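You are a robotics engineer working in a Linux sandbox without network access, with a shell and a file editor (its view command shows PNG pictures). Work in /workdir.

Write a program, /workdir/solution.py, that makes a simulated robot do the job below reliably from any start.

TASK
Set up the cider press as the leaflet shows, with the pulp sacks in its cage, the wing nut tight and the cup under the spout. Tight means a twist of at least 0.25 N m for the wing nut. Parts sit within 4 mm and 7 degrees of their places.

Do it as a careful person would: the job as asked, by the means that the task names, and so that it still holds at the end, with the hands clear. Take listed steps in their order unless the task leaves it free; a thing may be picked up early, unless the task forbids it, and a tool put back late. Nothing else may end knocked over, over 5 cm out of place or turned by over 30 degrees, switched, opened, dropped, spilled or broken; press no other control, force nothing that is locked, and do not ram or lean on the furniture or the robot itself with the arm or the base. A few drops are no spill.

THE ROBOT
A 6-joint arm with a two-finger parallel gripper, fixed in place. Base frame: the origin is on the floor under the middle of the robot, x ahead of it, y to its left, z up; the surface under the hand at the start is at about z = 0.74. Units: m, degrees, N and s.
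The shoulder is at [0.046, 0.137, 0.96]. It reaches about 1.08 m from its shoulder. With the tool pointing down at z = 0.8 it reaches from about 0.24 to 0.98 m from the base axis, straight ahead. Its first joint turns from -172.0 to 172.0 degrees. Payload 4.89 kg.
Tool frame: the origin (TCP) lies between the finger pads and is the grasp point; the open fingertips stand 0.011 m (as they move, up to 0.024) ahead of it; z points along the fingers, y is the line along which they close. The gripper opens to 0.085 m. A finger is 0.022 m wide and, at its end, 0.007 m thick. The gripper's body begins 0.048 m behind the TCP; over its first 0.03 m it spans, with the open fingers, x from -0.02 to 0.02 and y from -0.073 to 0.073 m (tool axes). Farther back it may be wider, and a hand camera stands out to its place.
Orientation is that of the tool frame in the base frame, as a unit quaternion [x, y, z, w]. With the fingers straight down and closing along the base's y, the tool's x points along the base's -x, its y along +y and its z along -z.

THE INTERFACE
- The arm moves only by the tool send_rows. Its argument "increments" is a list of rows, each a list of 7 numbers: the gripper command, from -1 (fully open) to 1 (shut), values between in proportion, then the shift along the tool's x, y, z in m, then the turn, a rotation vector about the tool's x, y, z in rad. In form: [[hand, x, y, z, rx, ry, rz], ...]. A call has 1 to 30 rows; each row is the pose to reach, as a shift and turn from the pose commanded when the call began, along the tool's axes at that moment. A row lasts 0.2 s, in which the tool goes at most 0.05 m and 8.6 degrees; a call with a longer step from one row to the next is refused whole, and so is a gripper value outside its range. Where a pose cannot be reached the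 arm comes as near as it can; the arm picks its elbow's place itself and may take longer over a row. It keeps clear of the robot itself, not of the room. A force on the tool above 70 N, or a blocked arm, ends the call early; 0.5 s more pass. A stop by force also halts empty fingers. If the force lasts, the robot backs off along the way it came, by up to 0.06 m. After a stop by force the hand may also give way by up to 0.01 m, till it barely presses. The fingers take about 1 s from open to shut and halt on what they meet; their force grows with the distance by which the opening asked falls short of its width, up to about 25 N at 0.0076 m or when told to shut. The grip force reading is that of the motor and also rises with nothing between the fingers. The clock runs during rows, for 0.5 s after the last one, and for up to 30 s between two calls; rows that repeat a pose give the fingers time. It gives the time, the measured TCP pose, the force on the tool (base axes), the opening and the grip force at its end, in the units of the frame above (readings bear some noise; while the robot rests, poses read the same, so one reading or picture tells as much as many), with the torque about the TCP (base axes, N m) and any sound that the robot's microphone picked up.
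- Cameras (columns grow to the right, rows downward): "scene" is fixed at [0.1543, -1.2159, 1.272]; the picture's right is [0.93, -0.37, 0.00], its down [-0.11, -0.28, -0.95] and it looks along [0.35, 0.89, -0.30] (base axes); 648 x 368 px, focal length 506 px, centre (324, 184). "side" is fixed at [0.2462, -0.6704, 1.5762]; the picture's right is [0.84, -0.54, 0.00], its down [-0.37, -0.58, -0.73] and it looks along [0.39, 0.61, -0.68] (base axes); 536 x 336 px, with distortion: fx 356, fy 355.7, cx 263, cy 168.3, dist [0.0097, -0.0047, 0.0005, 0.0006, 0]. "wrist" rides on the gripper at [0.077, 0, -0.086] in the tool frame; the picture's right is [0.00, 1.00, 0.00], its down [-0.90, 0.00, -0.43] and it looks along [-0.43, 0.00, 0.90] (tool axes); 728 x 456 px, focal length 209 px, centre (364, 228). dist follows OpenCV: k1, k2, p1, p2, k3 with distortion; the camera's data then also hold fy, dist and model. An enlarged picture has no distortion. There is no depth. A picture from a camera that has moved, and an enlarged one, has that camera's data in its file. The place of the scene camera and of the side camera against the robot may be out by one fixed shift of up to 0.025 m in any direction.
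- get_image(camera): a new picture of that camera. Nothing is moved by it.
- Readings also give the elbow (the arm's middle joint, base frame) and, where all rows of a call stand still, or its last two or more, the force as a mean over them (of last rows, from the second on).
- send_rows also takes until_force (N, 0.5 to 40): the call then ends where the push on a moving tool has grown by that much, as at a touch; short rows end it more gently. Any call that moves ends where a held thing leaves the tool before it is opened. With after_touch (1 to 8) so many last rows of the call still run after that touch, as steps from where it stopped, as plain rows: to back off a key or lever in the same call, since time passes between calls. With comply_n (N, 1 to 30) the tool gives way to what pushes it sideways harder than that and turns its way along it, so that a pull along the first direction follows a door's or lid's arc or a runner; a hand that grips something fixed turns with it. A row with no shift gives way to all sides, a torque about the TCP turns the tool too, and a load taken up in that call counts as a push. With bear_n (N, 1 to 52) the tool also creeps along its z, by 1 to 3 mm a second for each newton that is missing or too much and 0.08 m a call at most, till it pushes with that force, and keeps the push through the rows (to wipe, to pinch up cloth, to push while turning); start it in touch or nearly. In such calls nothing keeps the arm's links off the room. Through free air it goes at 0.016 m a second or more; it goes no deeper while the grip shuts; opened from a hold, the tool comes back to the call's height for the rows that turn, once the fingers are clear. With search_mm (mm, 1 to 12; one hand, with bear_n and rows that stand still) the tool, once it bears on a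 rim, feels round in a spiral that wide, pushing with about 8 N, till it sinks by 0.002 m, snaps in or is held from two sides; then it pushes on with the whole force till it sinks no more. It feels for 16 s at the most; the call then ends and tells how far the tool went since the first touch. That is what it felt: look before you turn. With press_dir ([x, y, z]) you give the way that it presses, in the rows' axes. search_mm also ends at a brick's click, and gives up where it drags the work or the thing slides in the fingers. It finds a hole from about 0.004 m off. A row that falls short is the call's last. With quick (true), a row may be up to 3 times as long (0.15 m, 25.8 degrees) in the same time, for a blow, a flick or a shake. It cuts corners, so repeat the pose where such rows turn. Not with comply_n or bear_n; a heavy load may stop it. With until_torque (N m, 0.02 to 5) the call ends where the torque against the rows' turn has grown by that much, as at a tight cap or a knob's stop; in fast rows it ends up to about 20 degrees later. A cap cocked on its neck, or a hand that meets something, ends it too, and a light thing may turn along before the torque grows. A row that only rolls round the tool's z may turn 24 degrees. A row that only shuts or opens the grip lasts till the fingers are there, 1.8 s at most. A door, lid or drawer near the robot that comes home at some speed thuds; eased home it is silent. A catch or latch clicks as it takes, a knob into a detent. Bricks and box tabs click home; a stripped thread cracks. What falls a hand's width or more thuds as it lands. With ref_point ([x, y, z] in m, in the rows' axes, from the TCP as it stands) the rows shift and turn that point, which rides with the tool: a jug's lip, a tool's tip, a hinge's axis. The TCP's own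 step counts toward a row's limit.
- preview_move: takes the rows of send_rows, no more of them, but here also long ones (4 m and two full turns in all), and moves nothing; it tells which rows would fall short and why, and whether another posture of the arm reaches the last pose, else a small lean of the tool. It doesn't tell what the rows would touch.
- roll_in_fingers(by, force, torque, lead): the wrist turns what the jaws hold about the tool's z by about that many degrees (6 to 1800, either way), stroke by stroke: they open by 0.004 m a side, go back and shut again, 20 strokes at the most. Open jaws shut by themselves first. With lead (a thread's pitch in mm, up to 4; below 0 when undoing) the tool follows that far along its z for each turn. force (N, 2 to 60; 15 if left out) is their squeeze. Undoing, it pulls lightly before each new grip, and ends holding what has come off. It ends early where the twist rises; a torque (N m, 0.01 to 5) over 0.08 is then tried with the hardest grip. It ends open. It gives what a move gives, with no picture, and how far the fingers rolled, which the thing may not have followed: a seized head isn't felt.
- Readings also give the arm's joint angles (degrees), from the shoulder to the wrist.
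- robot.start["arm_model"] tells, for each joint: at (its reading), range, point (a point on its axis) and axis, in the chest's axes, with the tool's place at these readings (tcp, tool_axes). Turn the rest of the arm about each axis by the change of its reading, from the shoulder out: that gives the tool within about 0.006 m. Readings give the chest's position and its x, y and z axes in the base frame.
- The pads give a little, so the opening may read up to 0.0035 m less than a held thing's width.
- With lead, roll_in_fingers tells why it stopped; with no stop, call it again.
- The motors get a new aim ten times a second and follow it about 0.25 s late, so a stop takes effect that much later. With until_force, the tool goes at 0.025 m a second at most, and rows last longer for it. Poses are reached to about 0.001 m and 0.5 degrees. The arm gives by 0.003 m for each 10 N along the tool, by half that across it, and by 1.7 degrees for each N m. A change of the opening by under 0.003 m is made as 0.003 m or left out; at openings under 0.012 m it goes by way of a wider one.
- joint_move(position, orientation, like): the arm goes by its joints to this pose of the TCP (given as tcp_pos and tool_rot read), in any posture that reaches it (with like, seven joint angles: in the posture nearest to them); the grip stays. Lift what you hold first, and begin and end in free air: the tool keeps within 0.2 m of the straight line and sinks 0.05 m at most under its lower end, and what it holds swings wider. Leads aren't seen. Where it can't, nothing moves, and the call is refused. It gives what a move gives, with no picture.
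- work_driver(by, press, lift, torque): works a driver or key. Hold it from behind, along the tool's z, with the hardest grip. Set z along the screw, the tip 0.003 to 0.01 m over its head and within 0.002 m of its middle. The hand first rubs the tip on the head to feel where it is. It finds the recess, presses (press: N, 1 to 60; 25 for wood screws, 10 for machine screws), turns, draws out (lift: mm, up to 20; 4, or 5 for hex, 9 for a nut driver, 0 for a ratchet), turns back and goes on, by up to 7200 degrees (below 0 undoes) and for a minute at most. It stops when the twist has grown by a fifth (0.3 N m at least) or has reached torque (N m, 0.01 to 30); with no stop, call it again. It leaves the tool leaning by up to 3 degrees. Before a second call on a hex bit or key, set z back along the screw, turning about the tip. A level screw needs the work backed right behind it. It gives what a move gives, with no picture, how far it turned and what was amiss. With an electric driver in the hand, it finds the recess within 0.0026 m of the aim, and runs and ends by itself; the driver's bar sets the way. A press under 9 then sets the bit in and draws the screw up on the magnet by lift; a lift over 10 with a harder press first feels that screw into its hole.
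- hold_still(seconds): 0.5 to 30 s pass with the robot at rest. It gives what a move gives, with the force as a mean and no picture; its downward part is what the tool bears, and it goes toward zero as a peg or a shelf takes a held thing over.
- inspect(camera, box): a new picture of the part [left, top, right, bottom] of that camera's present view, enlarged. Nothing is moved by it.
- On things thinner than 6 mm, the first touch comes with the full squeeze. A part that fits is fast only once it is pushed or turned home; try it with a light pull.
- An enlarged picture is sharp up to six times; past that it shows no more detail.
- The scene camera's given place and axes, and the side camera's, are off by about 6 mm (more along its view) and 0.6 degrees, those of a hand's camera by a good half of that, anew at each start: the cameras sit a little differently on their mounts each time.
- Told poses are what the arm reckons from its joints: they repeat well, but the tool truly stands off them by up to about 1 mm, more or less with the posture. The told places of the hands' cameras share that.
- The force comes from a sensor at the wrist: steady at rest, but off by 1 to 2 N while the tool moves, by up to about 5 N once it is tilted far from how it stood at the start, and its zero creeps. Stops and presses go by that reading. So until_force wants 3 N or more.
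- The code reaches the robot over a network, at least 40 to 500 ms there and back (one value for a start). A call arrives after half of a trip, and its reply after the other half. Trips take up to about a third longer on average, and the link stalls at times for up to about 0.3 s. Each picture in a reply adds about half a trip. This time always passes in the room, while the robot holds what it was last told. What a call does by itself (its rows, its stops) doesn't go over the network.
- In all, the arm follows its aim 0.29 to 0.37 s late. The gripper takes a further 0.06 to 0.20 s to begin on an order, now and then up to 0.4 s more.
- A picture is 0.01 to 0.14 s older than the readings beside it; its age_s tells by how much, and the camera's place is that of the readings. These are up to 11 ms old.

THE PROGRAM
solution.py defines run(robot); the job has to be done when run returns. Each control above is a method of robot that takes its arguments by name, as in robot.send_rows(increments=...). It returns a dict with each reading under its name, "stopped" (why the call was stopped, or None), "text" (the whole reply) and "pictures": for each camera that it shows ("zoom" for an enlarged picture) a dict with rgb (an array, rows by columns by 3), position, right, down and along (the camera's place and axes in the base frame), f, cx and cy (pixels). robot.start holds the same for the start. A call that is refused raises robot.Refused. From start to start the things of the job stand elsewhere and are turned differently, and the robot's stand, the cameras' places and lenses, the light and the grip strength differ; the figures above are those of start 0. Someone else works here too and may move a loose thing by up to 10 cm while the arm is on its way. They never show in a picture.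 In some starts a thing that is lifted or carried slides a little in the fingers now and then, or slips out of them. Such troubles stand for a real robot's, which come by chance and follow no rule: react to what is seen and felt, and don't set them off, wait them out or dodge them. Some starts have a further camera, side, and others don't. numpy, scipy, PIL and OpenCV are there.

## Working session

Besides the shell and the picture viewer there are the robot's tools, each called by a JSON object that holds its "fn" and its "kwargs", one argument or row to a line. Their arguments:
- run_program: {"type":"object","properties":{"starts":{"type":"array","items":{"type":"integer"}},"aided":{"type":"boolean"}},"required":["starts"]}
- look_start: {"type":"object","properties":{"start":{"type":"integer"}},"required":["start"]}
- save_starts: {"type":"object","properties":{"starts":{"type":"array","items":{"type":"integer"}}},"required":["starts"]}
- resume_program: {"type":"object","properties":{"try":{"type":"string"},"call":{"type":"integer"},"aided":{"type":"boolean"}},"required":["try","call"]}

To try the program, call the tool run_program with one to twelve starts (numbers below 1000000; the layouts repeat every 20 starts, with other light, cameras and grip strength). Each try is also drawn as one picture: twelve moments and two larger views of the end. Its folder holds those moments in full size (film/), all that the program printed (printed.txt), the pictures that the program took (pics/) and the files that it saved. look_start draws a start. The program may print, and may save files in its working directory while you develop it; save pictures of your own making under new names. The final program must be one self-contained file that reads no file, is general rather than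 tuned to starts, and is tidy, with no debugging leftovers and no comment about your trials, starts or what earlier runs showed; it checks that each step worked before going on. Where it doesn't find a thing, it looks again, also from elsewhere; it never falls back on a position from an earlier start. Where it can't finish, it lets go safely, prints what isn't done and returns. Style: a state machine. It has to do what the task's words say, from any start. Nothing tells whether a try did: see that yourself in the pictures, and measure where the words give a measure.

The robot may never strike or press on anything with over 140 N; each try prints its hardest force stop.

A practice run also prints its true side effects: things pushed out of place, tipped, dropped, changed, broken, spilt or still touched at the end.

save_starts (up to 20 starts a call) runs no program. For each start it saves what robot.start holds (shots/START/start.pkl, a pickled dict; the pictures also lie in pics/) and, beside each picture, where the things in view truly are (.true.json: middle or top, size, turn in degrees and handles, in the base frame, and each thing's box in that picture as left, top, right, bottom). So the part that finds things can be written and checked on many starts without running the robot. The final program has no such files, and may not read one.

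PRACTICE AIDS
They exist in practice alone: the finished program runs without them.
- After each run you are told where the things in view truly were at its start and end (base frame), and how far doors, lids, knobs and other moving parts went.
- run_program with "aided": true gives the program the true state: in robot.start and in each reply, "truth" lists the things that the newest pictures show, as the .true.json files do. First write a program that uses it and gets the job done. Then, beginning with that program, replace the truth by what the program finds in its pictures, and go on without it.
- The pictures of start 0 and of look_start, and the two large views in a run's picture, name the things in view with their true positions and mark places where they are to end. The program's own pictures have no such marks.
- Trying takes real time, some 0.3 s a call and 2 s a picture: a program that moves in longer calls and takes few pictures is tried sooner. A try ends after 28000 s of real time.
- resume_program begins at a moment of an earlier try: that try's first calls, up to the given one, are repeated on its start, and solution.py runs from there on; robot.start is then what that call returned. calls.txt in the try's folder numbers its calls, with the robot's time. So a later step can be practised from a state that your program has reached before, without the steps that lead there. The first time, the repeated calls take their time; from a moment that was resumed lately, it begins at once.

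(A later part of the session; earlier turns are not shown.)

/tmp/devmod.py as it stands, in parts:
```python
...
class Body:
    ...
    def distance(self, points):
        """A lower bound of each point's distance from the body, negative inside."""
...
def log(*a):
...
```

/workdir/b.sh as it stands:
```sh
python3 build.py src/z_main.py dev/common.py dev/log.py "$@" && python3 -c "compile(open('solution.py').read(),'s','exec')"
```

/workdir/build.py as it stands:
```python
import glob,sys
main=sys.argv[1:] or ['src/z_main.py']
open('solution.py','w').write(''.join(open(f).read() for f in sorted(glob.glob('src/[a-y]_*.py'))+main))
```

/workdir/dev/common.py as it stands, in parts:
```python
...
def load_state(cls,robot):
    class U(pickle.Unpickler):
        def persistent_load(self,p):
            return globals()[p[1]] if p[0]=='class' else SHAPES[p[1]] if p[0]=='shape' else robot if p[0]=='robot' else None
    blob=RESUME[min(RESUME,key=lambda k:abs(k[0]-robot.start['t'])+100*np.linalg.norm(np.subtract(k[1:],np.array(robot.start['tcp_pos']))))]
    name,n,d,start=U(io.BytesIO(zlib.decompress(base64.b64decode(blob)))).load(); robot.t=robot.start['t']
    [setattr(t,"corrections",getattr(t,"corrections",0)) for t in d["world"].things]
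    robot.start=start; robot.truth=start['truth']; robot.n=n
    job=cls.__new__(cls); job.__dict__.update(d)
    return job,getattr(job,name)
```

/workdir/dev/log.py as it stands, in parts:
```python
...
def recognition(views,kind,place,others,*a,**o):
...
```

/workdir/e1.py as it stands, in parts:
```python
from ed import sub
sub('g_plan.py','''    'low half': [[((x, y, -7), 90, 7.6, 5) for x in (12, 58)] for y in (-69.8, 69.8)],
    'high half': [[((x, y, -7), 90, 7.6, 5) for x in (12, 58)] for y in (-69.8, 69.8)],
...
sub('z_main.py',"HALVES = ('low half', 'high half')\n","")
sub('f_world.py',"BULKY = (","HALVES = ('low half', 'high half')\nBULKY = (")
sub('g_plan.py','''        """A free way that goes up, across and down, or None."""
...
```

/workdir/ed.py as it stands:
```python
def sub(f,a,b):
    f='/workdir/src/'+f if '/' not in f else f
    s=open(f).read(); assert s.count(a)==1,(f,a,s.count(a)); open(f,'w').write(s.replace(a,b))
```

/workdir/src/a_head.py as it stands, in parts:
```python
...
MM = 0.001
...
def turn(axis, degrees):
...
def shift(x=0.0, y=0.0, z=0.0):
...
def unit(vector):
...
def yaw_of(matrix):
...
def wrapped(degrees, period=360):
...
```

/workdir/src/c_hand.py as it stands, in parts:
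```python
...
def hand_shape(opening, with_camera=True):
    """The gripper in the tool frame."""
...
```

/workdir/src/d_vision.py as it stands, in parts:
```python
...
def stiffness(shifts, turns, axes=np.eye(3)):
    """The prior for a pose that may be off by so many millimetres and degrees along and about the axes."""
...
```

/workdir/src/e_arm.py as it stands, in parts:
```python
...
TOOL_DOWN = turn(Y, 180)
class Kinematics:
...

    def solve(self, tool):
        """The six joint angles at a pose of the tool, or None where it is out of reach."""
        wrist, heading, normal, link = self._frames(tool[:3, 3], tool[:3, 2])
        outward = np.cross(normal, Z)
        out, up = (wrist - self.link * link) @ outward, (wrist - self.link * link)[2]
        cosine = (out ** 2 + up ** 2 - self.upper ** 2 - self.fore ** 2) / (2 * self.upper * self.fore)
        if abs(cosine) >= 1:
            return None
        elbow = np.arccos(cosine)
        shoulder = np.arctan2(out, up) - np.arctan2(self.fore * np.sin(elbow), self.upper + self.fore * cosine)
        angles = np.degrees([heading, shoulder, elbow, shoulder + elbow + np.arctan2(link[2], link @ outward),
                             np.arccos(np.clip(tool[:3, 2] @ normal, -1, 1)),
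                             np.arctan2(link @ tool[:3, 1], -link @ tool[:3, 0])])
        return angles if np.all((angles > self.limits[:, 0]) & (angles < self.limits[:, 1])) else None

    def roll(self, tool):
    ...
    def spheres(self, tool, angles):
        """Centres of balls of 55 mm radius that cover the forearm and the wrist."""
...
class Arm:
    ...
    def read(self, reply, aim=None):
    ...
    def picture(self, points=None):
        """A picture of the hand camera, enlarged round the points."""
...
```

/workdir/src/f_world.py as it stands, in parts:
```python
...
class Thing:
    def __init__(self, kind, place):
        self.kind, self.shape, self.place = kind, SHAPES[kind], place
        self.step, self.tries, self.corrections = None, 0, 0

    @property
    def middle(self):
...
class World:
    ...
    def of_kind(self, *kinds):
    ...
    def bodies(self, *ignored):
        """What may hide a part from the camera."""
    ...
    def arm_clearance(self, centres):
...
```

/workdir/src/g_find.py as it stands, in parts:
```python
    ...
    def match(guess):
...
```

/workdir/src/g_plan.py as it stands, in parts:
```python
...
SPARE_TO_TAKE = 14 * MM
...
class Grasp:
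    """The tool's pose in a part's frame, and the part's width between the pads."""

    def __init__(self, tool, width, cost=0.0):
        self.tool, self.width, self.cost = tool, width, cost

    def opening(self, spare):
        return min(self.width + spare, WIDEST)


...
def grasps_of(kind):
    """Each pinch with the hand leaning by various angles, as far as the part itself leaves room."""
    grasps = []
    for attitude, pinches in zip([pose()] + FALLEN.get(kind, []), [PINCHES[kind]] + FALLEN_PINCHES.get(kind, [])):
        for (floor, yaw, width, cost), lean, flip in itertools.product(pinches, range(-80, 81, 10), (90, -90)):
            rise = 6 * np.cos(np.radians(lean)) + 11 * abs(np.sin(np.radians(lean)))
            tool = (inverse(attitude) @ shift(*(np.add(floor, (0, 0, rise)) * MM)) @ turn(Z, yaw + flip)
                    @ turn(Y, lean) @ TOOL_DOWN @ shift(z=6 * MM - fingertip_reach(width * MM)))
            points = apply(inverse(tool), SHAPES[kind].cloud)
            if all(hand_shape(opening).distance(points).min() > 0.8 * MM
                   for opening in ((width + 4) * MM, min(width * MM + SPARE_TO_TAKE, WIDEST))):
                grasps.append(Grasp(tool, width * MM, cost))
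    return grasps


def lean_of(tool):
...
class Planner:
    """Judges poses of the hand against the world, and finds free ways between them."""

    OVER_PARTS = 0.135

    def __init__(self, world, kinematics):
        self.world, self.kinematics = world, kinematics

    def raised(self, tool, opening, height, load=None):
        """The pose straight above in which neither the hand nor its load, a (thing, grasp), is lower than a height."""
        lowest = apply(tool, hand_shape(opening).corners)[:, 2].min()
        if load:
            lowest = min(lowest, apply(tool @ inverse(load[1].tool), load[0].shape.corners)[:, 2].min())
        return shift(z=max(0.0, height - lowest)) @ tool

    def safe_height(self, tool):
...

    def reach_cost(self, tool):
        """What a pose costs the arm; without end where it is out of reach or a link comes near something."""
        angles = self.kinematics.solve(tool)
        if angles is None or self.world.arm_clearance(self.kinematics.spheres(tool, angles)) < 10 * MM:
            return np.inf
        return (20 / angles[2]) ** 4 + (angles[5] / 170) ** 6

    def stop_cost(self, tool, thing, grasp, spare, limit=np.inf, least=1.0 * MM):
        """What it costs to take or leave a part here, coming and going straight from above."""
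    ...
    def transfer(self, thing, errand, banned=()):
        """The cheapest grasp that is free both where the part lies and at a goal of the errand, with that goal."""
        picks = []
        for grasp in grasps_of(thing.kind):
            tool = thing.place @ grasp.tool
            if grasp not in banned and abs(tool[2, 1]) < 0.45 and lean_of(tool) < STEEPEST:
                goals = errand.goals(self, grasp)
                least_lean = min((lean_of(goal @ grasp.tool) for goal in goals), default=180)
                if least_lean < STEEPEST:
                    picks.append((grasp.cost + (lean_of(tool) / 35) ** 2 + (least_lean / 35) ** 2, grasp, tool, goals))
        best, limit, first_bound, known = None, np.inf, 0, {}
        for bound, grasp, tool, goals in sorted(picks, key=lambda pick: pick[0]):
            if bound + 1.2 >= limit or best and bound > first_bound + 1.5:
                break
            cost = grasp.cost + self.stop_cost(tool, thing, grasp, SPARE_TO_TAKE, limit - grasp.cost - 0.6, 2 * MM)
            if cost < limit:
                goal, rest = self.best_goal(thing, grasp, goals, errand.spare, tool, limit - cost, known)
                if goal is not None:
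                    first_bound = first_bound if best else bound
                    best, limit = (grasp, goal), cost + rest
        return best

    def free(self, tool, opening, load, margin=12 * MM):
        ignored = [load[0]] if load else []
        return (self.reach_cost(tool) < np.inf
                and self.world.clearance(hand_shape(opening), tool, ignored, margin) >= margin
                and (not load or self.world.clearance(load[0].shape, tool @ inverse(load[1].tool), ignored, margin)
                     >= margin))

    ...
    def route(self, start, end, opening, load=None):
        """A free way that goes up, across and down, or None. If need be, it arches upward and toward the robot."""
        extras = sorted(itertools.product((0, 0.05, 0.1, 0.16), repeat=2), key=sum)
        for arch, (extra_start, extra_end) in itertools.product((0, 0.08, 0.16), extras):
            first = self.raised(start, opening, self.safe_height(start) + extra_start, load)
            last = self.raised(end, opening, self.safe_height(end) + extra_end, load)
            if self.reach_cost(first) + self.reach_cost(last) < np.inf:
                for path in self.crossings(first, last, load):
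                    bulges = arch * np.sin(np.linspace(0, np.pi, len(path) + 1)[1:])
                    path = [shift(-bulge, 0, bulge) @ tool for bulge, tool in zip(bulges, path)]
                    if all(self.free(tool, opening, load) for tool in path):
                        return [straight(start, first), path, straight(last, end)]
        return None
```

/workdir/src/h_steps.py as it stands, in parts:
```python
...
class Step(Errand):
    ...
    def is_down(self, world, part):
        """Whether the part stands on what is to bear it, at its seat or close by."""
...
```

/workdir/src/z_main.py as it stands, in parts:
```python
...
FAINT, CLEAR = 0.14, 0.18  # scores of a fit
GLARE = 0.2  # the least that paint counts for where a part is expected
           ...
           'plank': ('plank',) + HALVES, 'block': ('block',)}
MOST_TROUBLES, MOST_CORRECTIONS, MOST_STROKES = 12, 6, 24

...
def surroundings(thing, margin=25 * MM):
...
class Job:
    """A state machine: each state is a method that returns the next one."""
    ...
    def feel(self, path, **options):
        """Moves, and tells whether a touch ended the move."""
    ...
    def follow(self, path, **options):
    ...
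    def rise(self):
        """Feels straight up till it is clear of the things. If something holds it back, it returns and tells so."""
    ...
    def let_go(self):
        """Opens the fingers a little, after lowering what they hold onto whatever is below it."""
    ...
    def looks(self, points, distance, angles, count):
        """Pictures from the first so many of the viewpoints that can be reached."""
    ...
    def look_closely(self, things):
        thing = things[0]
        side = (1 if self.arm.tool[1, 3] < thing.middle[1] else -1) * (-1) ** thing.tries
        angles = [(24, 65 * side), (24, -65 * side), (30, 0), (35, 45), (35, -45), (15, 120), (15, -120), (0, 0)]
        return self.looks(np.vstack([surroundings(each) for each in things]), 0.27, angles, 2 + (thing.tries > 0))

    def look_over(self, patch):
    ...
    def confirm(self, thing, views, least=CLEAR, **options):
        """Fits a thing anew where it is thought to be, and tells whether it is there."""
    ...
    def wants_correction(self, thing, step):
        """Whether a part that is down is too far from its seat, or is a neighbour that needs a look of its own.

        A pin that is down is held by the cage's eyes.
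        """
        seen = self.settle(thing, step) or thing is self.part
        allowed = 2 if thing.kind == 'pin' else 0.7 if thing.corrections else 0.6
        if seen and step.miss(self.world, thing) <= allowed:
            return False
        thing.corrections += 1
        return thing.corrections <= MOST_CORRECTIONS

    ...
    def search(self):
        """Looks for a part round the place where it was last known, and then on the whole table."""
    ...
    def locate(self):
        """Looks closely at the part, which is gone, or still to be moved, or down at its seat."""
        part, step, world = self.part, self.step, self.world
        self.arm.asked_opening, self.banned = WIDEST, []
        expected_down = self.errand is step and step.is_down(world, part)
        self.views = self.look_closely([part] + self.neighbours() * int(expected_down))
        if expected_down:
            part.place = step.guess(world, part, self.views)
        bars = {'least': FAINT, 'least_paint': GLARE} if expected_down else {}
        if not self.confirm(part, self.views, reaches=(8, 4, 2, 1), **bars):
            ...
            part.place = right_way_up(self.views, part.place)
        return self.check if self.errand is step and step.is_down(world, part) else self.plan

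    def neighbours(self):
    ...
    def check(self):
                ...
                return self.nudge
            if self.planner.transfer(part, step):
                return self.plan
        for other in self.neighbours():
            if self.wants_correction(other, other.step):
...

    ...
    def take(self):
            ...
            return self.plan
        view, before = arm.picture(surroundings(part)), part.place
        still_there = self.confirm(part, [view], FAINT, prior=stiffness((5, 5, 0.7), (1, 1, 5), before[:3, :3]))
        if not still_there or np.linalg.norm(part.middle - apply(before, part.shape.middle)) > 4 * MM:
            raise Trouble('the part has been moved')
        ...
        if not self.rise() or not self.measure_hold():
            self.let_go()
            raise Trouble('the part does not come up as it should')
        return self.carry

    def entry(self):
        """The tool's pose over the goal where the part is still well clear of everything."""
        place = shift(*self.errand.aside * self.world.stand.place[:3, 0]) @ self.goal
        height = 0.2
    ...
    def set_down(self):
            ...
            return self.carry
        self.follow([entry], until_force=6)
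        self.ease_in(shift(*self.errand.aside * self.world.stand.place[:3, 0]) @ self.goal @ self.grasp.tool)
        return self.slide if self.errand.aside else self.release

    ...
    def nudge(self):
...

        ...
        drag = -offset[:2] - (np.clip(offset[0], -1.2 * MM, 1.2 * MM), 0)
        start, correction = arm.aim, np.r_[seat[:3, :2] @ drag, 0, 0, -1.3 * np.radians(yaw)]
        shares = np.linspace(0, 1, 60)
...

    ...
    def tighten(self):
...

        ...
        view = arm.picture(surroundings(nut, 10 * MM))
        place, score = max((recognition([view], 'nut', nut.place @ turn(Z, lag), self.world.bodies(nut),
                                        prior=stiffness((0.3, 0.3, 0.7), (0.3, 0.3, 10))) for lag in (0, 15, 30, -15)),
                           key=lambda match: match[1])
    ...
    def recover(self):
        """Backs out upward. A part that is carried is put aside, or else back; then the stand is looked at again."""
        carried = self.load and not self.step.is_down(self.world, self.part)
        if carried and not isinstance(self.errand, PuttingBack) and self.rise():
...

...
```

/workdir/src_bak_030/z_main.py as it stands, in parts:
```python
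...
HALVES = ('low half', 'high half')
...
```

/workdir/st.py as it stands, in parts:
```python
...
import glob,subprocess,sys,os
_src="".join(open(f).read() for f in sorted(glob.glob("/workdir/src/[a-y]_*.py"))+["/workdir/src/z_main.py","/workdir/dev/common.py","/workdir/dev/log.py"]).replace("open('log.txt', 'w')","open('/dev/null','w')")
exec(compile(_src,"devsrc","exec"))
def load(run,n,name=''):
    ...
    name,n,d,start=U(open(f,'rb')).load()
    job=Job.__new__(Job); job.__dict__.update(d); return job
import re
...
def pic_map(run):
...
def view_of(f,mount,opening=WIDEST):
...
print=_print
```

```bash
cd /workdir && python3 - <<'E'
from ed import sub
sub('g_plan.py','''    """The tool's pose in a part's frame, and the part's width between the pads."""

    def __init__(self, tool, width, cost=0.0):
        self.tool, self.width, self.cost = tool, width, cost
''','''    """The tool's pose in a part's frame, and the part's width between the pads.

    skews: a shut pad also meets the part beside the pinch, and so turns it a little.
    """

    def __init__(self, tool, width, cost=0.0, skews=False):
        self.tool, self.width, self.cost, self.skews = tool, width, cost, skews
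''')
sub('g_plan.py','''                grasps.append(Grasp(tool, width * MM, cost))
''','''                skews = hand_shape(width * MM).distance(points).min() < -0.8 * MM
                grasps.append(Grasp(tool, width * MM, cost, skews))
''')
sub('z_main.py','''            if self.planner.transfer(part, step):
                return self.plan
''','''            self.banned = [grasp for grasp in grasps_of(part.kind) if grasp.skews]
            if self.planner.transfer(part, step, self.banned):
                return self.plan
''')
sub('z_main.py',"MOST_TROUBLES, MOST_CORRECTIONS, MOST_STROKES = 12, 6, 24","MOST_TROUBLES, MOST_CORRECTIONS, MOST_STROKES = 12, 10, 24")
sub('z_main.py',"else 0.7 if thing.corrections else 0.6","else 0.6 if thing.corrections < 2 else 0.7")
sub('z_main.py','''        self.follow([entry], until_force=6)
''','''        for thing in self.world.things:
            thing.corrections = 0
        self.follow([entry], until_force=6)
''')
sub('z_main.py','''        return self.check if self.errand is step and step.is_down(world, part) else self.plan
''','''        if self.errand is step and step.is_down(world, part):
            return self.check
        step.troubles += expected_down
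        return self.plan
''')
sub('z_main.py',"-1.3 * np.radians(yaw)","-1.7 * np.radians(yaw)")
E
export OMP_NUM_THREADS=1; cat > t25.py <<'E'
exec(open('st.py').read())
import sys
for run in ('036_start90','036_start81','036_start93','036_start85','036_start87','035_start83'):
    L=open(f'runs/{run}/log.txt').read().split('\n'); out=[]
    for name in ('left cage pin','far pulp sack','near pulp sack','far plank','left block'):
        n=next(int(re.search(r'#(\d+)',l)[1]) for l in L if l.startswith('== locate '+name))
        job=load(run,n,'locate')
        for h in job.world.of_kind(*HALVES):
            c=job.planner.transfer(h,h.step,[g for g in grasps_of(h.kind) if g.skews])
            out.append(f'{h.kind[0]}{lean_of(c[0].tool):.0f}/{c[0].tool[2,3]/MM:.0f}' if c else h.kind[0]+'NONE')
        out.append('|')
    print(run,*out)
E
timeout 550 python3 -u t25.py
```

```text
036_start90 h10/102 l10/102 | h10/102 l10/102 | h10/102 l0/119 | h0/119 l0/119 | h50/119 l50/119 |
036_start81 h10/102 l10/102 | h10/102 l10/102 | h10/102 l0/119 | h0/119 l0/119 | h0/119 l50/119 |
036_start93 h10/102 l10/102 | h10/102 l10/102 | h10/102 l0/119 | h0/119 l0/119 | h50/119 l50/119 |
036_start85 h10/102 l10/102 | h10/102 l10/102 | h10/102 l0/119 | h0/119 l0/119 | h50/119 l50/119 |
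036_start87 h10/102 l10/102 | h10/102 l10/102 | h10/102 l0/119 | h0/119 l0/119 | h50/119 l50/119 |
035_start83 h10/102 l10/102 | h10/102 l10/102 | h10/102 l0/119 | h0/119 l0/119 | h0/119 l10/121 |
```

```bash
cd /workdir && sh b.sh && awk 'length>120{print FILENAME":"FNR}' src/*.py
```

```text
(no output)
```

{"fn": "run_program", "kwargs": {
  "starts": [90,95,96,98,99,82],
  "aided": true
}}

```text
start 90: the program ran to its end; ended at 1568 s after 827 calls; force stops 0; side effects: none; picture: runs/037_start90/film.png
truly, at the start (base frame, m): cider press stand middle [0.711, 0.001, 0.863], turned -91.0 degrees; drain disc middle [0.805, -0.21, 0.764], turned -90.0 degrees; spindle sleeve middle [0.799, 0.221, 0.794], turned -4.0 degrees; low eyed cage half middle [0.819, 0.34, 0.802], turned -90.0 degrees; high eyed cage half middle [0.702, 0.34, 0.802], turned -90.0 degrees; cage pin middle [0.85, 0.158, 0.798], turned -90.0 degrees; apple pulp sack middle [0.511, 0.357, 0.78], turned 11.0 degrees; half moon plank middle [0.664, -0.212, 0.767], turned -90.0 degrees; pressing block middle [0.584, -0.212, 0.765], turned 0.0 degrees; cage pin middle [0.8, 0.158, 0.798], turned -90.0 degrees; apple pulp sack middle [0.567, 0.222, 0.787], turned -45.0 degrees; half moon plank middle [0.664, -0.378, 0.767], turned -90.0 degrees; pressing block middle [0.491, -0.346, 0.753], turned 28.0 degrees; thrust plate middle [0.83, -0.38, 0.763], turned -90.0 degrees; cider cup middle [0.719, 0.147, 0.776], turned -87.0 degrees; wing nut middle [0.74, -0.38, 0.768], turned -90.0 degrees
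truly, at the end (base frame, m): cider press stand middle [0.711, 0.001, 0.863], turned -91.0 degrees; drain disc middle [0.743, 0.0, 0.842], turned -64.0 degrees; spindle sleeve middle [0.743, 0.001, 0.896], turned -39.0 degrees; low eyed cage half middle [0.779, 0.0, 0.88], turned -91.0 degrees; high eyed cage half middle [0.71, 0.001, 0.88], turned 90.0 degrees; cage pin middle [0.743, -0.086, 0.898], turned -1.0 degrees; apple pulp sack middle [0.782, 0.001, 0.873], turned -93.0 degrees; half moon plank middle [0.777, 0.001, 0.923], turned -90.0 degrees; pressing block middle [0.744, 0.028, 0.935], turned 89.0 degrees; cage pin middle [0.745, 0.088, 0.898], turned 180.0 degrees; apple pulp sack middle [0.705, 0.0, 0.873], turned 88.0 degrees; half moon plank middle [0.71, 0.002, 0.923], turned 90.0 degrees; pressing block middle [0.743, -0.025, 0.935], turned 89.0 degrees; thrust plate middle [0.743, 0.001, 0.959], turned -60.0 degrees; cider cup middle [0.615, 0.003, 0.781], turned -29.0 degrees; wing nut middle [0.743, 0.0, 0.986], turned -101.0 degrees
high-eyed cage half: the part has been moved
The press is set up.

start 95: the program ran to its end; ended at 1763 s after 804 calls; force stops 0; side effects: none; picture: runs/037_start95/film.png
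truly, at the start (base frame, m): cider press stand middle [0.7, 0.145, 0.863], turned -90.0 degrees; drain disc middle [0.805, -0.06, 0.764], turned -90.0 degrees; spindle sleeve middle [0.774, 0.364, 0.794], turned -79.0 degrees; low eyed cage half middle [0.81, 0.504, 0.802], turned -88.0 degrees; high eyed cage half middle [0.693, 0.5, 0.802], turned -88.0 degrees; cage pin middle [0.847, 0.324, 0.798], turned -88.0 degrees; apple pulp sack middle [0.567, 0.567, 0.787], turned -164.0 degrees; half moon plank middle [0.664, -0.062, 0.767], turned -90.0 degrees; pressing block middle [0.584, -0.062, 0.765], turned 0.0 degrees; cage pin middle [0.797, 0.322, 0.798], turned -88.0 degrees; apple pulp sack middle [0.577, 0.356, 0.787], turned 116.0 degrees; half moon plank middle [0.664, -0.228, 0.767], turned -90.0 degrees; pressing block middle [0.568, -0.172, 0.765], turned 65.0 degrees; thrust plate middle [0.838, -0.239, 0.763], turned 5.0 degrees; cider cup middle [0.694, 0.307, 0.776], turned 18.0 degrees; wing nut middle [0.74, -0.23, 0.768], turned -90.0 degrees
truly, at the end (base frame, m): cider press stand middle [0.7, 0.145, 0.863], turned -90.0 degrees; drain disc middle [0.731, 0.145, 0.842], turned -53.0 degrees; spindle sleeve middle [0.732, 0.145, 0.896], turned -77.0 degrees; low eyed cage half middle [0.766, 0.144, 0.88], turned -89.0 degrees; high eyed cage half middle [0.698, 0.145, 0.88], turned 89.0 degrees; cage pin middle [0.732, 0.232, 0.898], turned -179.0 degrees; apple pulp sack middle [0.771, 0.144, 0.873], turned -89.0 degrees; half moon plank middle [0.764, 0.145, 0.923], turned -90.0 degrees; pressing block middle [0.731, 0.118, 0.935], turned 90.0 degrees; cage pin middle [0.732, 0.058, 0.898], turned 2.0 degrees; apple pulp sack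 middle [0.692, 0.145, 0.873], turned 91.0 degrees; half moon plank middle [0.7, 0.145, 0.923], turned 90.0 degrees; pressing block middle [0.732, 0.171, 0.935], turned 90.0 degrees; thrust plate middle [0.733, 0.144, 0.959], turned 35.0 degrees; cider cup middle [0.603, 0.145, 0.781], turned 48.0 degrees; wing nut middle [0.732, 0.145, 0.986], turned -92.0 degrees
The press is set up.

start 96: the program ran to its end; ended at 201 s after 117 calls; force stops 0; side effects: none; picture: runs/037_start96/film.png
truly, at the start (base frame, m): cider press stand middle [0.7, -0.005, 0.863], turned -90.0 degrees; drain disc middle [0.779, -0.222, 0.764], turned 94.0 degrees; spindle sleeve middle [0.763, 0.206, 0.794], turned -67.0 degrees; low eyed cage half middle [0.812, 0.353, 0.802], turned -88.0 degrees; high eyed cage half middle [0.695, 0.348, 0.802], turned -88.0 degrees; cage pin middle [0.85, 0.173, 0.798], turned -88.0 degrees; apple pulp sack middle [0.521, 0.438, 0.783], turned -32.0 degrees; half moon plank middle [0.664, -0.212, 0.767], turned -90.0 degrees; pressing block middle [0.584, -0.212, 0.765], turned 0.0 degrees; cage pin middle [0.8, 0.171, 0.798], turned -88.0 degrees; apple pulp sack middle [0.578, 0.194, 0.787], turned -110.0 degrees; half moon plank middle [0.664, -0.378, 0.767], turned -90.0 degrees; pressing block middle [0.544, -0.41, 0.753], turned 180.0 degrees; thrust plate middle [0.828, -0.409, 0.763], turned 110.0 degrees; cider cup middle [0.689, 0.207, 0.776], turned -81.0 degrees; wing nut middle [0.74, -0.38, 0.768], turned -90.0 degrees
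truly, at the end (base frame, m): cider press stand middle [0.7, -0.005, 0.863], turned -90.0 degrees; drain disc middle [0.732, -0.005, 0.842], turned 119.0 degrees; spindle sleeve middle [0.732, -0.005, 0.896], turned -97.0 degrees; low eyed cage half middle [0.812, 0.353, 0.802], turned -88.0 degrees; high eyed cage half middle [0.695, 0.348, 0.802], turned -88.0 degrees; cage pin middle [0.85, 0.173, 0.798], turned -88.0 degrees; apple pulp sack middle [0.521, 0.438, 0.783], turned -32.0 degrees; half moon plank middle [0.664, -0.212, 0.767], turned -90.0 degrees; pressing block middle [0.584, -0.212, 0.765], turned 0.0 degrees; cage pin middle [0.8, 0.171, 0.798], turned -88.0 degrees; apple pulp sack middle [0.578, 0.194, 0.787], turned -110.0 degrees; half moon plank middle [0.664, -0.378, 0.767], turned -90.0 degrees; pressing block middle [0.544, -0.41, 0.753], turned 180.0 degrees; thrust plate middle [0.828, -0.409, 0.763], turned 110.0 degrees; cider cup middle [0.689, 0.207, 0.776], turned -81.0 degrees; wing nut middle [0.74, -0.38, 0.768], turned -90.0 degrees
low-eyed cage half: there is no free grasp
low-eyed cage half: there is no free viewpoint
low-eyed cage half: there is no free viewpoint
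low-eyed cage half: there is no free viewpoint
low-eyed cage half: there is no free viewpoint
low-eyed cage half: there is no free viewpoint
low-eyed cage half: there is no free viewpoint
low-eyed cage half: there is no free viewpoint
low-eyed cage half: there is no free viewpoint
low-eyed cage half: there is no free viewpoint
low-eyed cage half: there is no free viewpoint
Not done: the low-eyed cage half is not in place; the high-eyed cage half is not in place; the left cage pin is not in place; the right cage pin is not in place; the far pulp sack is not in place; the near pulp sack is not in place; the far plank is not in place; the near plank is not in place; the left block is not in place; the right block is not in place; the thrust plate is not in place; the wing nut is not in place; the cup is not in place; the wing nut is not tight

start 98: the program ran to its end; ended at 1506 s after 855 calls; force stops 0; side effects: none; picture: runs/037_start98/film.png
truly, at the start (base frame, m): cider press stand middle [0.7, -0.005, 0.863], turned -90.0 degrees; drain disc middle [0.805, -0.21, 0.764], turned -90.0 degrees; spindle sleeve middle [0.778, 0.204, 0.794], turned 42.0 degrees; low eyed cage half middle [0.819, 0.34, 0.802], turned -90.0 degrees; high eyed cage half middle [0.68, 0.397, 0.802], turned 99.0 degrees; cage pin middle [0.85, 0.158, 0.798], turned -90.0 degrees; apple pulp sack middle [0.498, 0.462, 0.763], turned 56.0 degrees; half moon plank middle [0.664, -0.212, 0.767], turned -90.0 degrees; pressing block middle [0.584, -0.212, 0.765], turned 0.0 degrees; cage pin middle [0.799, 0.158, 0.798], turned -90.0 degrees; apple pulp sack middle [0.542, 0.177, 0.784], turned -29.0 degrees; half moon plank middle [0.655, -0.353, 0.767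], turned -90.0 degrees; pressing block middle [0.511, -0.317, 0.753], turned 113.0 degrees; thrust plate middle [0.83, -0.38, 0.763], turned -90.0 degrees; cider cup middle [0.675, 0.16, 0.776], turned -90.0 degrees; wing nut middle [0.74, -0.38, 0.768], turned -90.0 degrees
truly, at the end (base frame, m): cider press stand middle [0.7, -0.005, 0.863], turned -90.0 degrees; drain disc middle [0.733, -0.005, 0.842], turned -88.0 degrees; spindle sleeve middle [0.732, -0.005, 0.896], turned 53.0 degrees; low eyed cage half middle [0.766, -0.005, 0.88], turned -89.0 degrees; high eyed cage half middle [0.699, -0.004, 0.88], turned 91.0 degrees; cage pin middle [0.732, 0.083, 0.898], turned -168.0 degrees; apple pulp sack middle [0.695, -0.004, 0.873], turned 90.0 degrees; half moon plank middle [0.765, -0.004, 0.923], turned -89.0 degrees; pressing block middle [0.732, 0.022, 0.935], turned 90.0 degrees; cage pin middle [0.734, -0.091, 0.898], turned 7.0 degrees; apple pulp sack middle [0.771, -0.005, 0.873], turned -88.0 degrees; half moon plank middle [0.701, -0.004, 0.923], turned 91.0 degrees; pressing block middle [0.511, -0.317, 0.753], turned 113.0 degrees; thrust plate middle [0.83, -0.38, 0.763], turned -90.0 degrees; cider cup middle [0.675, 0.16, 0.776], turned -90.0 degrees; wing nut middle [0.74, -0.38, 0.768], turned -90.0 degrees
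left block: the part has slipped out of the fingers
right block: the part has been moved
right block: the part has been moved
right block: the part has been moved
right block: the part has been moved
right block: the part has been moved
right block: the part has been moved
right block: the part has been moved
right block: the part has been moved
right block: the part has been moved
right block: the part has been moved
right block: the part has been moved
right block: the part has been moved
Not done: the right block is not in place; the thrust plate is not in place; the wing nut is not in place; the cup is not in place; the wing nut is not tight

start 99: the program ran to its end; ended at 1876 s after 961 calls; force stops 0; side effects: none; picture: runs/037_start99/film.png
truly, at the start (base frame, m): cider press stand middle [0.627, 0.001, 0.863], turned -90.0 degrees; drain disc middle [0.705, -0.21, 0.764], turned -90.0 degrees; spindle sleeve middle [0.716, 0.198, 0.794], turned 156.0 degrees; low eyed cage half middle [0.721, 0.392, 0.802], turned 83.0 degrees; high eyed cage half middle [0.582, 0.354, 0.802], turned 88.0 degrees; cage pin middle [0.75, 0.158, 0.798], turned -90.0 degrees; apple pulp sack middle [0.421, 0.369, 0.782], turned 2.0 degrees; half moon plank middle [0.564, -0.212, 0.767], turned -90.0 degrees; pressing block middle [0.484, -0.212, 0.765], turned 0.0 degrees; cage pin middle [0.699, 0.158, 0.798], turned -90.0 degrees; apple pulp sack middle [0.396, 0.204, 0.763], turned -67.0 degrees; half moon plank middle [0.569, -0.357, 0.767], turned 81.0 degrees; pressing block middle [0.394, -0.33, 0.753], turned -33.0 degrees; thrust plate middle [0.73, -0.38, 0.763], turned -90.0 degrees; cider cup middle [0.575, 0.16, 0.776],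 turned -90.0 degrees; wing nut middle [0.64, -0.38, 0.768], turned -90.0 degrees
truly, at the end (base frame, m): cider press stand middle [0.627, 0.001, 0.863], turned -90.0 degrees; drain disc middle [0.66, 0.001, 0.842], turned -60.0 degrees; spindle sleeve middle [0.66, 0.001, 0.896], turned 118.0 degrees; low eyed cage half middle [0.693, 0.0, 0.88], turned -91.0 degrees; high eyed cage half middle [0.625, 0.0, 0.88], turned 90.0 degrees; cage pin middle [0.658, -0.087, 0.898], turned -7.0 degrees; apple pulp sack middle [0.698, 0.002, 0.873], turned -90.0 degrees; half moon plank middle [0.628, 0.001, 0.923], turned 90.0 degrees; pressing block middle [0.66, 0.027, 0.935], turned 90.0 degrees; cage pin middle [0.66, 0.087, 0.898], turned -89.0 degrees; apple pulp sack middle [0.623, 0.002, 0.873], turned 87.0 degrees; half moon plank middle [0.692, 0.002, 0.923], turned -90.0 degrees; pressing block middle [0.66, -0.026, 0.935], turned 90.0 degrees; thrust plate middle [0.659, 0.002, 0.959], turned -52.0 degrees; cider cup middle [0.532, 0.001, 0.781], turned -118.0 degrees; wing nut middle [0.659, 0.001, 0.986], turned -98.0 degrees
far pulp sack: the part has slipped out of the fingers
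thrust plate: the part has slipped out of the fingers
The press is set up.

start 82: the program ran to its end; ended at 1426 s after 775 calls; force stops 0; side effects: none; picture: runs/037_start82/film.png
truly, at the start (base frame, m): cider press stand middle [0.611, 0.053, 0.863], turned -90.0 degrees; drain disc middle [0.685, -0.135, 0.764], turned -178.0 degrees; spindle sleeve middle [0.627, 0.234, 0.794], turned 168.0 degrees; low eyed cage half middle [0.725, 0.345, 0.802], turned -80.0 degrees; high eyed cage half middle [0.602, 0.39, 0.802], turned -90.0 degrees; cage pin middle [0.749, 0.208, 0.798], turned -90.0 degrees; apple pulp sack middle [0.421, 0.485, 0.781], turned -8.0 degrees; half moon plank middle [0.564, -0.162, 0.767], turned -90.0 degrees; pressing block middle [0.484, -0.162, 0.765], turned 0.0 degrees; cage pin middle [0.699, 0.208, 0.798], turned -90.0 degrees; apple pulp sack middle [0.449, 0.271, 0.785], turned -13.0 degrees; half moon plank middle [0.564, -0.328, 0.767], turned -90.0 degrees; pressing block middle [0.474, -0.416, 0.763], turned -42.0 degrees; thrust plate middle [0.73, -0.33, 0.763], turned -90.0 degrees; cider cup middle [0.575, 0.21, 0.776], turned -90.0 degrees; wing nut middle [0.64, -0.33, 0.768], turned -90.0 degrees
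truly, at the end (base frame, m): cider press stand middle [0.611, 0.053, 0.863], turned -90.0 degrees; drain disc middle [0.642, 0.053, 0.842], turned -171.0 degrees; spindle sleeve middle [0.642, 0.053, 0.896], turned 147.0 degrees; low eyed cage half middle [0.677, 0.053, 0.88], turned -90.0 degrees; high eyed cage half middle [0.609, 0.053, 0.88], turned 90.0 degrees; cage pin middle [0.644, 0.14, 0.898], turned 179.0 degrees; apple pulp sack middle [0.68, 0.051, 0.873], turned -88.0 degrees; half moon plank middle [0.675, 0.053, 0.923], turned -90.0 degrees; pressing block middle [0.643, 0.079, 0.935], turned 90.0 degrees; cage pin middle [0.643, -0.033, 0.898], turned -1.0 degrees; apple pulp sack middle [0.604, 0.052, 0.873], turned 91.0 degrees; half moon plank middle [0.612, 0.053, 0.923], turned 90.0 degrees; pressing block middle [0.643, 0.027, 0.935], turned -90.0 degrees; thrust plate middle [0.643, 0.053, 0.959], turned -68.0 degrees; cider cup middle [0.514, 0.053, 0.781], turned -90.0 degrees; wing nut middle [0.643, 0.053, 0.986], turned -99.0 degrees
drain disc: the part has been moved
The press is set up.
```

```bash
cd /workdir; awk '/^== locate low/{f=1} f' runs/037_start96/log.txt | sed -E 's/ T\[[^]]*\]//; s/  +/ /g; s/low-eyed cage half//' | cut -c1-330 | head -32; echo ------; awk '/^== locate right block/{f=1} f' runs/037_start98/log.txt | grep -E '^>' | sed -E 's/  +/ /g' | cut -c1-150 | head -14
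```

```text
== locate  #111 t195
 #113 t198 send7 p[846.1 284.8 974.2] F[-0.7 0.3 0.1] gap84.8 g0 
 #116 t201 send10 p[863.4 425.9 997.1] F[ 0.8 0.5 -0.3] gap84.8 g0 
> fit#117 low half x2 0.53 moved [-0.1 0.1 -0.8] 0deg | truth d[-0.9 0.5 -1.1] yaw 0 tilt 0/0
== plan  #117 t201
== take  #117 t201
> grasp lean 10/10 at [ 71.4 -3.2 101.8] CageStep
== plan  #117 t201
== take  #117 t201
> grasp lean 10/10 at [ 71.4 -3.2 101.8] CageStep
== plan  #117 t201
== take  #117 t201
> grasp lean 10/10 at [ 66. -27.4 101.8] CageStep
== plan  #117 t201
== take  #117 t201
> grasp lean 10/10 at [ 66. -27.4 101.8] CageStep
== plan  #117 t201
== take  #117 t201
> grasp lean 0/0 at [ 67.1 -24.4 100.3] CageStep
== plan  #117 t201
== take  #117 t201
> grasp lean 0/0 at [ 71.4 -0. 100.3] CageStep
== plan  #117 t201
== take  #117 t201
> grasp lean 0/0 at [ 71.4 0. 100.3] CageStep
== plan  #117 t201
== take  #117 t201
> grasp lean 0/0 at [ 67.1 -24.4 100.3] CageStep
== plan  #117 t201
== take  #117 t201
> grasp lean 10/10 at [ 68.2 21.4 101.8] CageStep
== plan  #117 t201
------
> fit#663 block x2 0.50 moved [-0.5 -0.7 0.2] 2deg | truth d[0.3 0.8 0.2] yaw 0 tilt 1/0
> grasp lean 30/30 at [-28.9 0. 43.7] Step
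> fit#667 block x1 0.12 NO moved [ 0.7 -0.2 0. ] 1deg | truth d[0.3 0.8 0.2] yaw 0 tilt 1/0
>>! right block: the part has been moved
> fit#680 block x2 0.50 moved [-0.1 -0. 0.3] 0deg | truth d[0.3 0.7 0.4] yaw 0 tilt 1/0
> grasp lean 30/30 at [-28.9 0. 43.7] Step
> fit#684 block x1 0.13 NO moved [ 0.3 -0.5 -0. ] 0deg | truth d[0.3 0.7 0.4] yaw 0 tilt 1/0
>>! right block: the part has been moved
> fit#697 block x2 0.50 moved [ 0. 0.1 -0.4] 0deg | truth d[0.3 0.8 0. ] yaw 0 tilt 1/0
> grasp lean 30/30 at [-28.9 0. 43.7] Step
> fit#701 block x1 0.13 NO moved [ 0.9 -0.1 0.1] 0deg | truth d[0.3 0.8 0. ] yaw 0 tilt 1/0
>>! right block: the part has been moved
> fit#714 block x2 0.48 moved [ 0.1 -0. 0.2] 0deg | truth d[0.3 0.8 0.3] yaw 0 tilt 1/0
> grasp lean 31/30 at [-28.9 0. 43.7] Step
```

View /workdir/runs/037_start98/fit_0667_1.jpg

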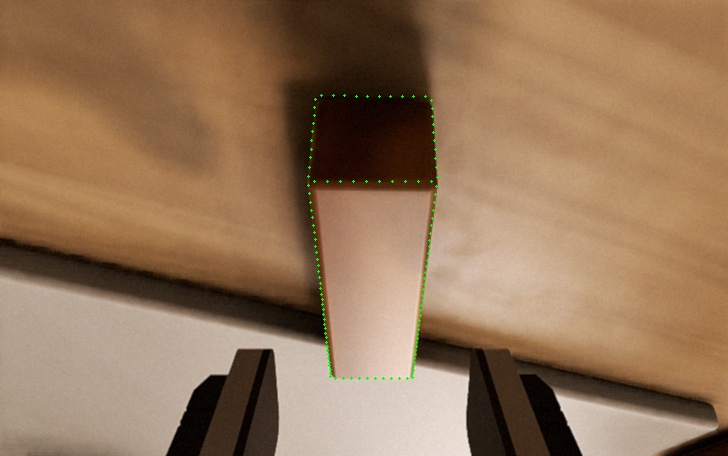

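```bash
cd /workdir && export OMP_NUM_THREADS=1 && cat > t26.py <<'E'
exec(open('st.py').read())
job=load('037_start96',117,'recover'); w=job.world;P=job.planner;arm=job.arm;K=arm.kinematics
print(np.round(arm.aim[:3,3],3),np.round(arm.tool[:3,3],3),K.solve(arm.aim),K.solve(arm.tool),P.reach_cost(arm.aim))
for h in (0,0.005,0.02,0.05): print(h,K.solve(shift(z=h)@arm.aim))
print(K.limits)
E
timeout 200 python3 -u t26.py; grep -E '^== ' runs/037_start96/log.txt | awk '{print $2}' | uniq -c | tail -8
```

```text
[0.9 0.4 1. ] [0.9 0.4 1. ] None None inf
0 None
0.005 None
0.02 None
0.05 None
[[-165.  165.]
 [ -90.  107.]
 [  16.  159.]
 [ -61.  268.]
 [  22.  158.]
 [-170.  170.]]
      1 recover
      1 recheck_stand
      1 recover
      1 recheck_stand
      1 recover
      1 recheck_stand
      1 give_up
      1 report
```

```bash
cd /workdir && python3 - <<'E'
from ed import sub
sub('e_arm.py','''    def solve(self, tool):
        """The six joint angles at a pose of the tool, or None where it is out of reach."""
''','''    def solve(self, tool, slack=0):
        """The six joint angles at a pose of the tool, or None where one is over its limit by more than the slack."""
''')
sub('e_arm.py','''        return angles if np.all((angles > self.limits[:, 0]) & (angles < self.limits[:, 1])) else None
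''','''        return angles if np.all((angles + slack > self.limits[:, 0]) & (angles - slack < self.limits[:, 1])) else None
''')
sub('g_plan.py','''    """Judges poses of the hand against the world, and finds free ways between them."""

    OVER_PARTS = 0.135
''','''    """Judges poses of the hand against the world, and finds free ways between them.

    Ways have some slack, in degrees and millimetres, that stops have not, so that the arm can always leave a stop.
    """

    OVER_PARTS, SLACK = 0.135, 3.5
''')
sub('g_plan.py','''    def reach_cost(self, tool):
''','''    def reach_cost(self, tool, slack=0):
''')
sub('g_plan.py','''        angles = self.kinematics.solve(tool)
        if angles is None or self.world.arm_clearance(self.kinematics.spheres(tool, angles)) < 10 * MM:
''','''        angles = self.kinematics.solve(tool, slack)
        if angles is None or self.world.arm_clearance(self.kinematics.spheres(tool, angles)) < (10 - slack) * MM:
''')
sub('g_plan.py','''    def free(self, tool, opening, load, margin=12 * MM):
        ignored = [load[0]] if load else []
        return (self.reach_cost(tool) < np.inf
''','''    def free(self, tool, opening, load, margin=12 * MM, slack=0):
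        ignored = [load[0]] if load else []
        return (self.reach_cost(tool, slack) < np.inf
''')
sub('g_plan.py','''        for arch, (extra_start, extra_end) in itertools.product((0, 0.08, 0.16), extras):
''','''        for slack, arch, (extra_start, extra_end) in itertools.product((0, self.SLACK), (0, 0.08, 0.16), extras):
''')
sub('g_plan.py','''            if self.reach_cost(first) + self.reach_cost(last) < np.inf:
''','''            if self.reach_cost(first, self.SLACK) + self.reach_cost(last, slack) < np.inf:
''')
sub('g_plan.py','''if all(self.free(tool, opening, load) for tool in path):''','''if all(self.free(tool, opening, load, slack=slack) for tool in path):''')
# glare
sub('z_main.py','''        still_there = self.confirm(part, [view], FAINT, prior=stiffness((5, 5, 0.7), (1, 1, 5), before[:3, :3]))
''','''        still_there = self.confirm(part, [view], FAINT, least_paint=GLARE,
                                   prior=stiffness((5, 5, 0.7), (1, 1, 5), before[:3, :3]))
''')
sub('z_main.py','''self.world.bodies(nut),
                                        prior''','''self.world.bodies(nut), GLARE,
                                        prior''')
E
grep -n 'banned' src/*.py | cut -c1-150
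```

```text
src/g_plan.py:135:    def transfer(self, thing, errand, banned=()):
src/g_plan.py:140:            if grasp not in banned and abs(tool[2, 1]) < 0.45 and lean_of(tool) < STEEPEST:
src/z_main.py:32:        self.views, self.banned = [], []
src/z_main.py:315:        self.arm.asked_opening, self.banned = WIDEST, []
src/z_main.py:342:            self.banned = [grasp for grasp in grasps_of(part.kind) if grasp.skews]
src/z_main.py:343:            if self.planner.transfer(part, step, self.banned):
src/z_main.py:365:            if choice := self.planner.transfer(self.part, errand, self.banned):
src/z_main.py:409:            self.banned.append(self.grasp)
```

```bash
cd /workdir && python3 - <<'E'
from ed import sub
sub('f_world.py','''        self.step, self.tries, self.corrections = None, 0, 0
''','''        self.step, self.tries, self.corrections, self.grasps_tried = None, 0, 0, []
''')
sub('g_plan.py','''        """The cheapest grasp that is free both where the part lies and at a goal of the errand, with that goal."""
''','''        """The cheapest grasp that is free both where the part lies and at a goal of the errand, with that goal.

        A grasp grows dearer as it is tried again and again on the same part.
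        """
''')
sub('g_plan.py','''                    picks.append((grasp.cost + (lean_of(tool) / 35) ** 2 + (least_lean / 35) ** 2, grasp, tool, goals))
''','''                    cost = grasp.cost + 2 * (thing.grasps_tried.count(grasp) // 2)
                    picks.append((cost + (lean_of(tool) / 35) ** 2 + (least_lean / 35) ** 2, cost, grasp, tool, goals))
''')
sub('g_plan.py','''        for bound, grasp, tool, goals in sorted(picks''','''        for bound, cost, grasp, tool, goals in sorted(picks''')
sub('g_plan.py','''            cost = grasp.cost + self.stop_cost(tool, thing, grasp, SPARE_TO_TAKE, limit - grasp.cost - 0.6, 2 * MM)
''','''            cost += self.stop_cost(tool, thing, grasp, SPARE_TO_TAKE, limit - cost - 0.6, 2 * MM)
''')
sub('z_main.py','''        view, before = arm.picture(surroundings(part)), part.place
''','''        part.grasps_tried.append(self.grasp)
        view, before = arm.picture(surroundings(part)), part.place
''')
s=open('st.py').read()
s=s.replace("job=Job.__new__(Job); job.__dict__.update(d); return job","job=Job.__new__(Job); job.__dict__.update(d); [setattr(t,'grasps_tried',getattr(t,'grasps_tried',[])) for t in job.world.things]; return job")
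open('st.py','w').write(s)
s=open('dev/common.py').read()
s=s.replace('setattr(t,"corrections",getattr(t,"corrections",0))','setattr(t,"grasps_tried",getattr(t,"grasps_tried",[]))')
open('dev/common.py','w').write(s)
E
export OMP_NUM_THREADS=1; cat > t27.py <<'E'
exec(open('st.py').read())
job=load('037_start96',117,'recover'); w=job.world;P=job.planner;arm=job.arm;K=arm.kinematics
print(K.solve(arm.aim,20))
part=job.part; c=P.transfer(part,job.step); tool=part.place@c[0].tool
t=time.time(); print(P.route(arm.aim,shift(z=.06)@tool,.025) is not None,time.time()-t)
job=load('037_start98',667,'recover'); w=job.world; m=pic_map('037_start98'); v=view_of(m[667],job.arm.mount,job.arm.opening); part=job.part
for lp in (0,GLARE): print(recognition([v],'block',part.place,w.bodies(part),lp,prior=stiffness((5,5,.7),(1,1,5),part.place[:3,:3]))[1])
for i in range(8):
    g,goal=job.planner.transfer(part,job.step); part.grasps_tried.append(g); print(np.round(g.tool[:3,3]/MM),round(yaw_of(part.place@g.tool@TOOL_DOWN)),end='; ')
E
timeout 300 python3 -u t27.py; grep -n 'reach_cost\|solve(' src/z_main.py dev/*.py | cut -c1-140
```

```text
[ 25.8  65.3  15.9  90.9 114.4  25.9]
True 0.01466822624206543
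0.1237585113485041
0.21852341655739088
[-29.   0.  44.] 23; [-29.   0.  44.] 23; [29. -0. 44.] -157; [29. -0. 44.] -157; [29.  0. 44.] 23; [29.  0. 44.] 23; [-29.   0.  44.] -157; [-29.   0.  44.] -157; src/z_main.py:507:        tool = min(tools, key=self.planner.reach_cost)
dev/exp1.py:20:            if self.planner.reach_cost(p(-.04,.06))==np.inf or abs(arm.kinematics.roll(p(-.04,.06)))>100: flip=-90
dev/survey.py:6:    def viewpoint(*a): return next(T for T in viewpoints(*a) if K.solve(T) is not None)
dev/survey.py:8:        assert K.solve(T) is not None, T
dev/survey.py:23:    print(K.solve(arm.tool).round(1),arm.reply['joint angles'],round(time.time()-t0))
```

```bash
cd /workdir && python3 - <<'E'
import glob,re,collections,numpy as np
D=collections.defaultdict(list)
for f in glob.glob('runs/02[789]_*/log.txt')+glob.glob('runs/03*/log.txt'):
    st=None
    for l in open(f):
        if l.startswith('== '): st=l.split()[1]
        g=re.match(r'>  fit#\d+ (.*) x(\d) (\S+) (NO )?moved .*truth d\[(.*?)\]',l)
        if g and st in('locate','take'):
            if np.linalg.norm([float(v) for v in g[5].split()])<4: D[st,g[1]].append(float(g[3]))
        g=re.match(r'>  hold#\d+ (\S+) .*?\] .*?\] (\S+) ',l)
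        if g: D['hold',''].append(max(float(g[1]),float(g[2])))
for k in sorted(D): print(*k,len(D[k]),*sorted(D[k])[:4],end=' | ')
E
```

```text
hold  760 0.19 0.21 0.21 0.22 | locate block 93 0.31 0.37 0.38 0.39 | locate cup 41 0.39 0.4 0.41 0.42 | locate disc 67 0.47 0.48 0.48 0.49 | locate high half 103 0.24 0.24 0.25 0.25 | locate low half 153 0.23 0.23 0.24 0.25 | locate nut 46 0.4 0.4 0.41 0.41 | locate pin 97 0.06 0.12 0.14 0.19 | locate plank 99 0.39 0.4 0.44 0.45 | locate plate 41 0.46 0.46 0.49 0.5 | locate sack 175 0.16 0.16 0.2 0.22 | locate sleeve 84 0.19 0.28 0.3 0.3 | take block 99 0.12 0.12 0.12 0.12 | take cup 46 0.38 0.39 0.41 0.42 | take disc 67 0.27 0.34 0.34 0.35 | take high half 101 0.29 0.32 0.33 0.33 | take low half 125 0.23 0.27 0.28 0.28 | take nut 54 0.43 0.45 0.47 0.48 | take pin 121 0.43 0.43 0.43 0.45 | take plank 122 0.44 0.45 0.45 0.45 | take plate 46 0.49 0.51 0.53 0.54 | take sack 110 0.26 0.27 0.28 0.28 | take sleeve 104 0.27 0.44 0.44 0.44 | 
```

```bash
cd /workdir && python3 - <<'E'
from ed import sub
sub('z_main.py','''        thing = things[0]
        side = (1 if self.arm.tool[1, 3] < thing.middle[1] else -1) * (-1) ** thing.tries
        angles = [(24, 65 * side), (24, -65 * side), (30, 0), (35, 45), (35, -45), (15, 120), (15, -120), (0, 0)]
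        return self.looks(np.vstack([surroundings(each) for each in things]), 0.27, angles, 2 + (thing.tries > 0))
''','''        """Pictures from both sides of the first thing; after trouble, more of them and from other angles."""
        thing, setbacks = things[0], self.step.troubles // 3
        side = (1 if self.arm.tool[1, 3] < thing.middle[1] else -1) * (-1) ** thing.tries
        bearing = side * (65 + 25 * wrapped(setbacks, 3))
        angles = [(24, bearing), (24, -bearing), (30, 0), (35, 45), (35, -45), (15, 120), (15, -120), (0, 0)]
        points = np.vstack([surroundings(each) for each in things])
        return self.looks(points, 0.27, angles, 3 if thing.tries or setbacks else 2)
''')
sub('z_main.py','''        place, score = max((recognition([view], 'nut', nut.place @ turn(Z, lag), self.world.bodies(nut), GLARE,
                                        prior=stiffness((0.3, 0.3, 0.7), (0.3, 0.3, 10))) for lag in (0, 15, 30, -15)),
''','''        lags = range(-15, 165 if self.step.troubles else 45, 15)
        place, score = max((recognition([view], 'nut', nut.place @ turn(Z, lag), self.world.bodies(nut), GLARE,
                                        prior=stiffness((0.3, 0.3, 0.7), (0.3, 0.3, 10))) for lag in lags),
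''')
sub('z_main.py','''        self.let_go()
        return self.recheck_stand if self.rise() else self.report
''','''        self.let_go()
        if not self.rise():
            return self.report
        if self.planner.reach_cost(shift(z=0.05) @ self.arm.aim) == np.inf:
            self.feel([shift(*-0.05 * unit(self.arm.aim[:3, 3] * (1, 1, 0))) @ self.arm.aim], until_force=6)
        return self.recheck_stand
''')
sub('z_main.py','''        """Backs out upward. A part that is carried is put aside, or else back; then the stand is looked at again."""
''','''        """Backs out upward, and inward if the arm is stretched; then the stand is looked at again.

        A part that is carried is put aside first, or else back.
        """
''')
E
sh b.sh; awk 'length>120{print FILENAME":"FNR}' src/*.py; cp -r src src_bak_038
```

```text
(no output)
```

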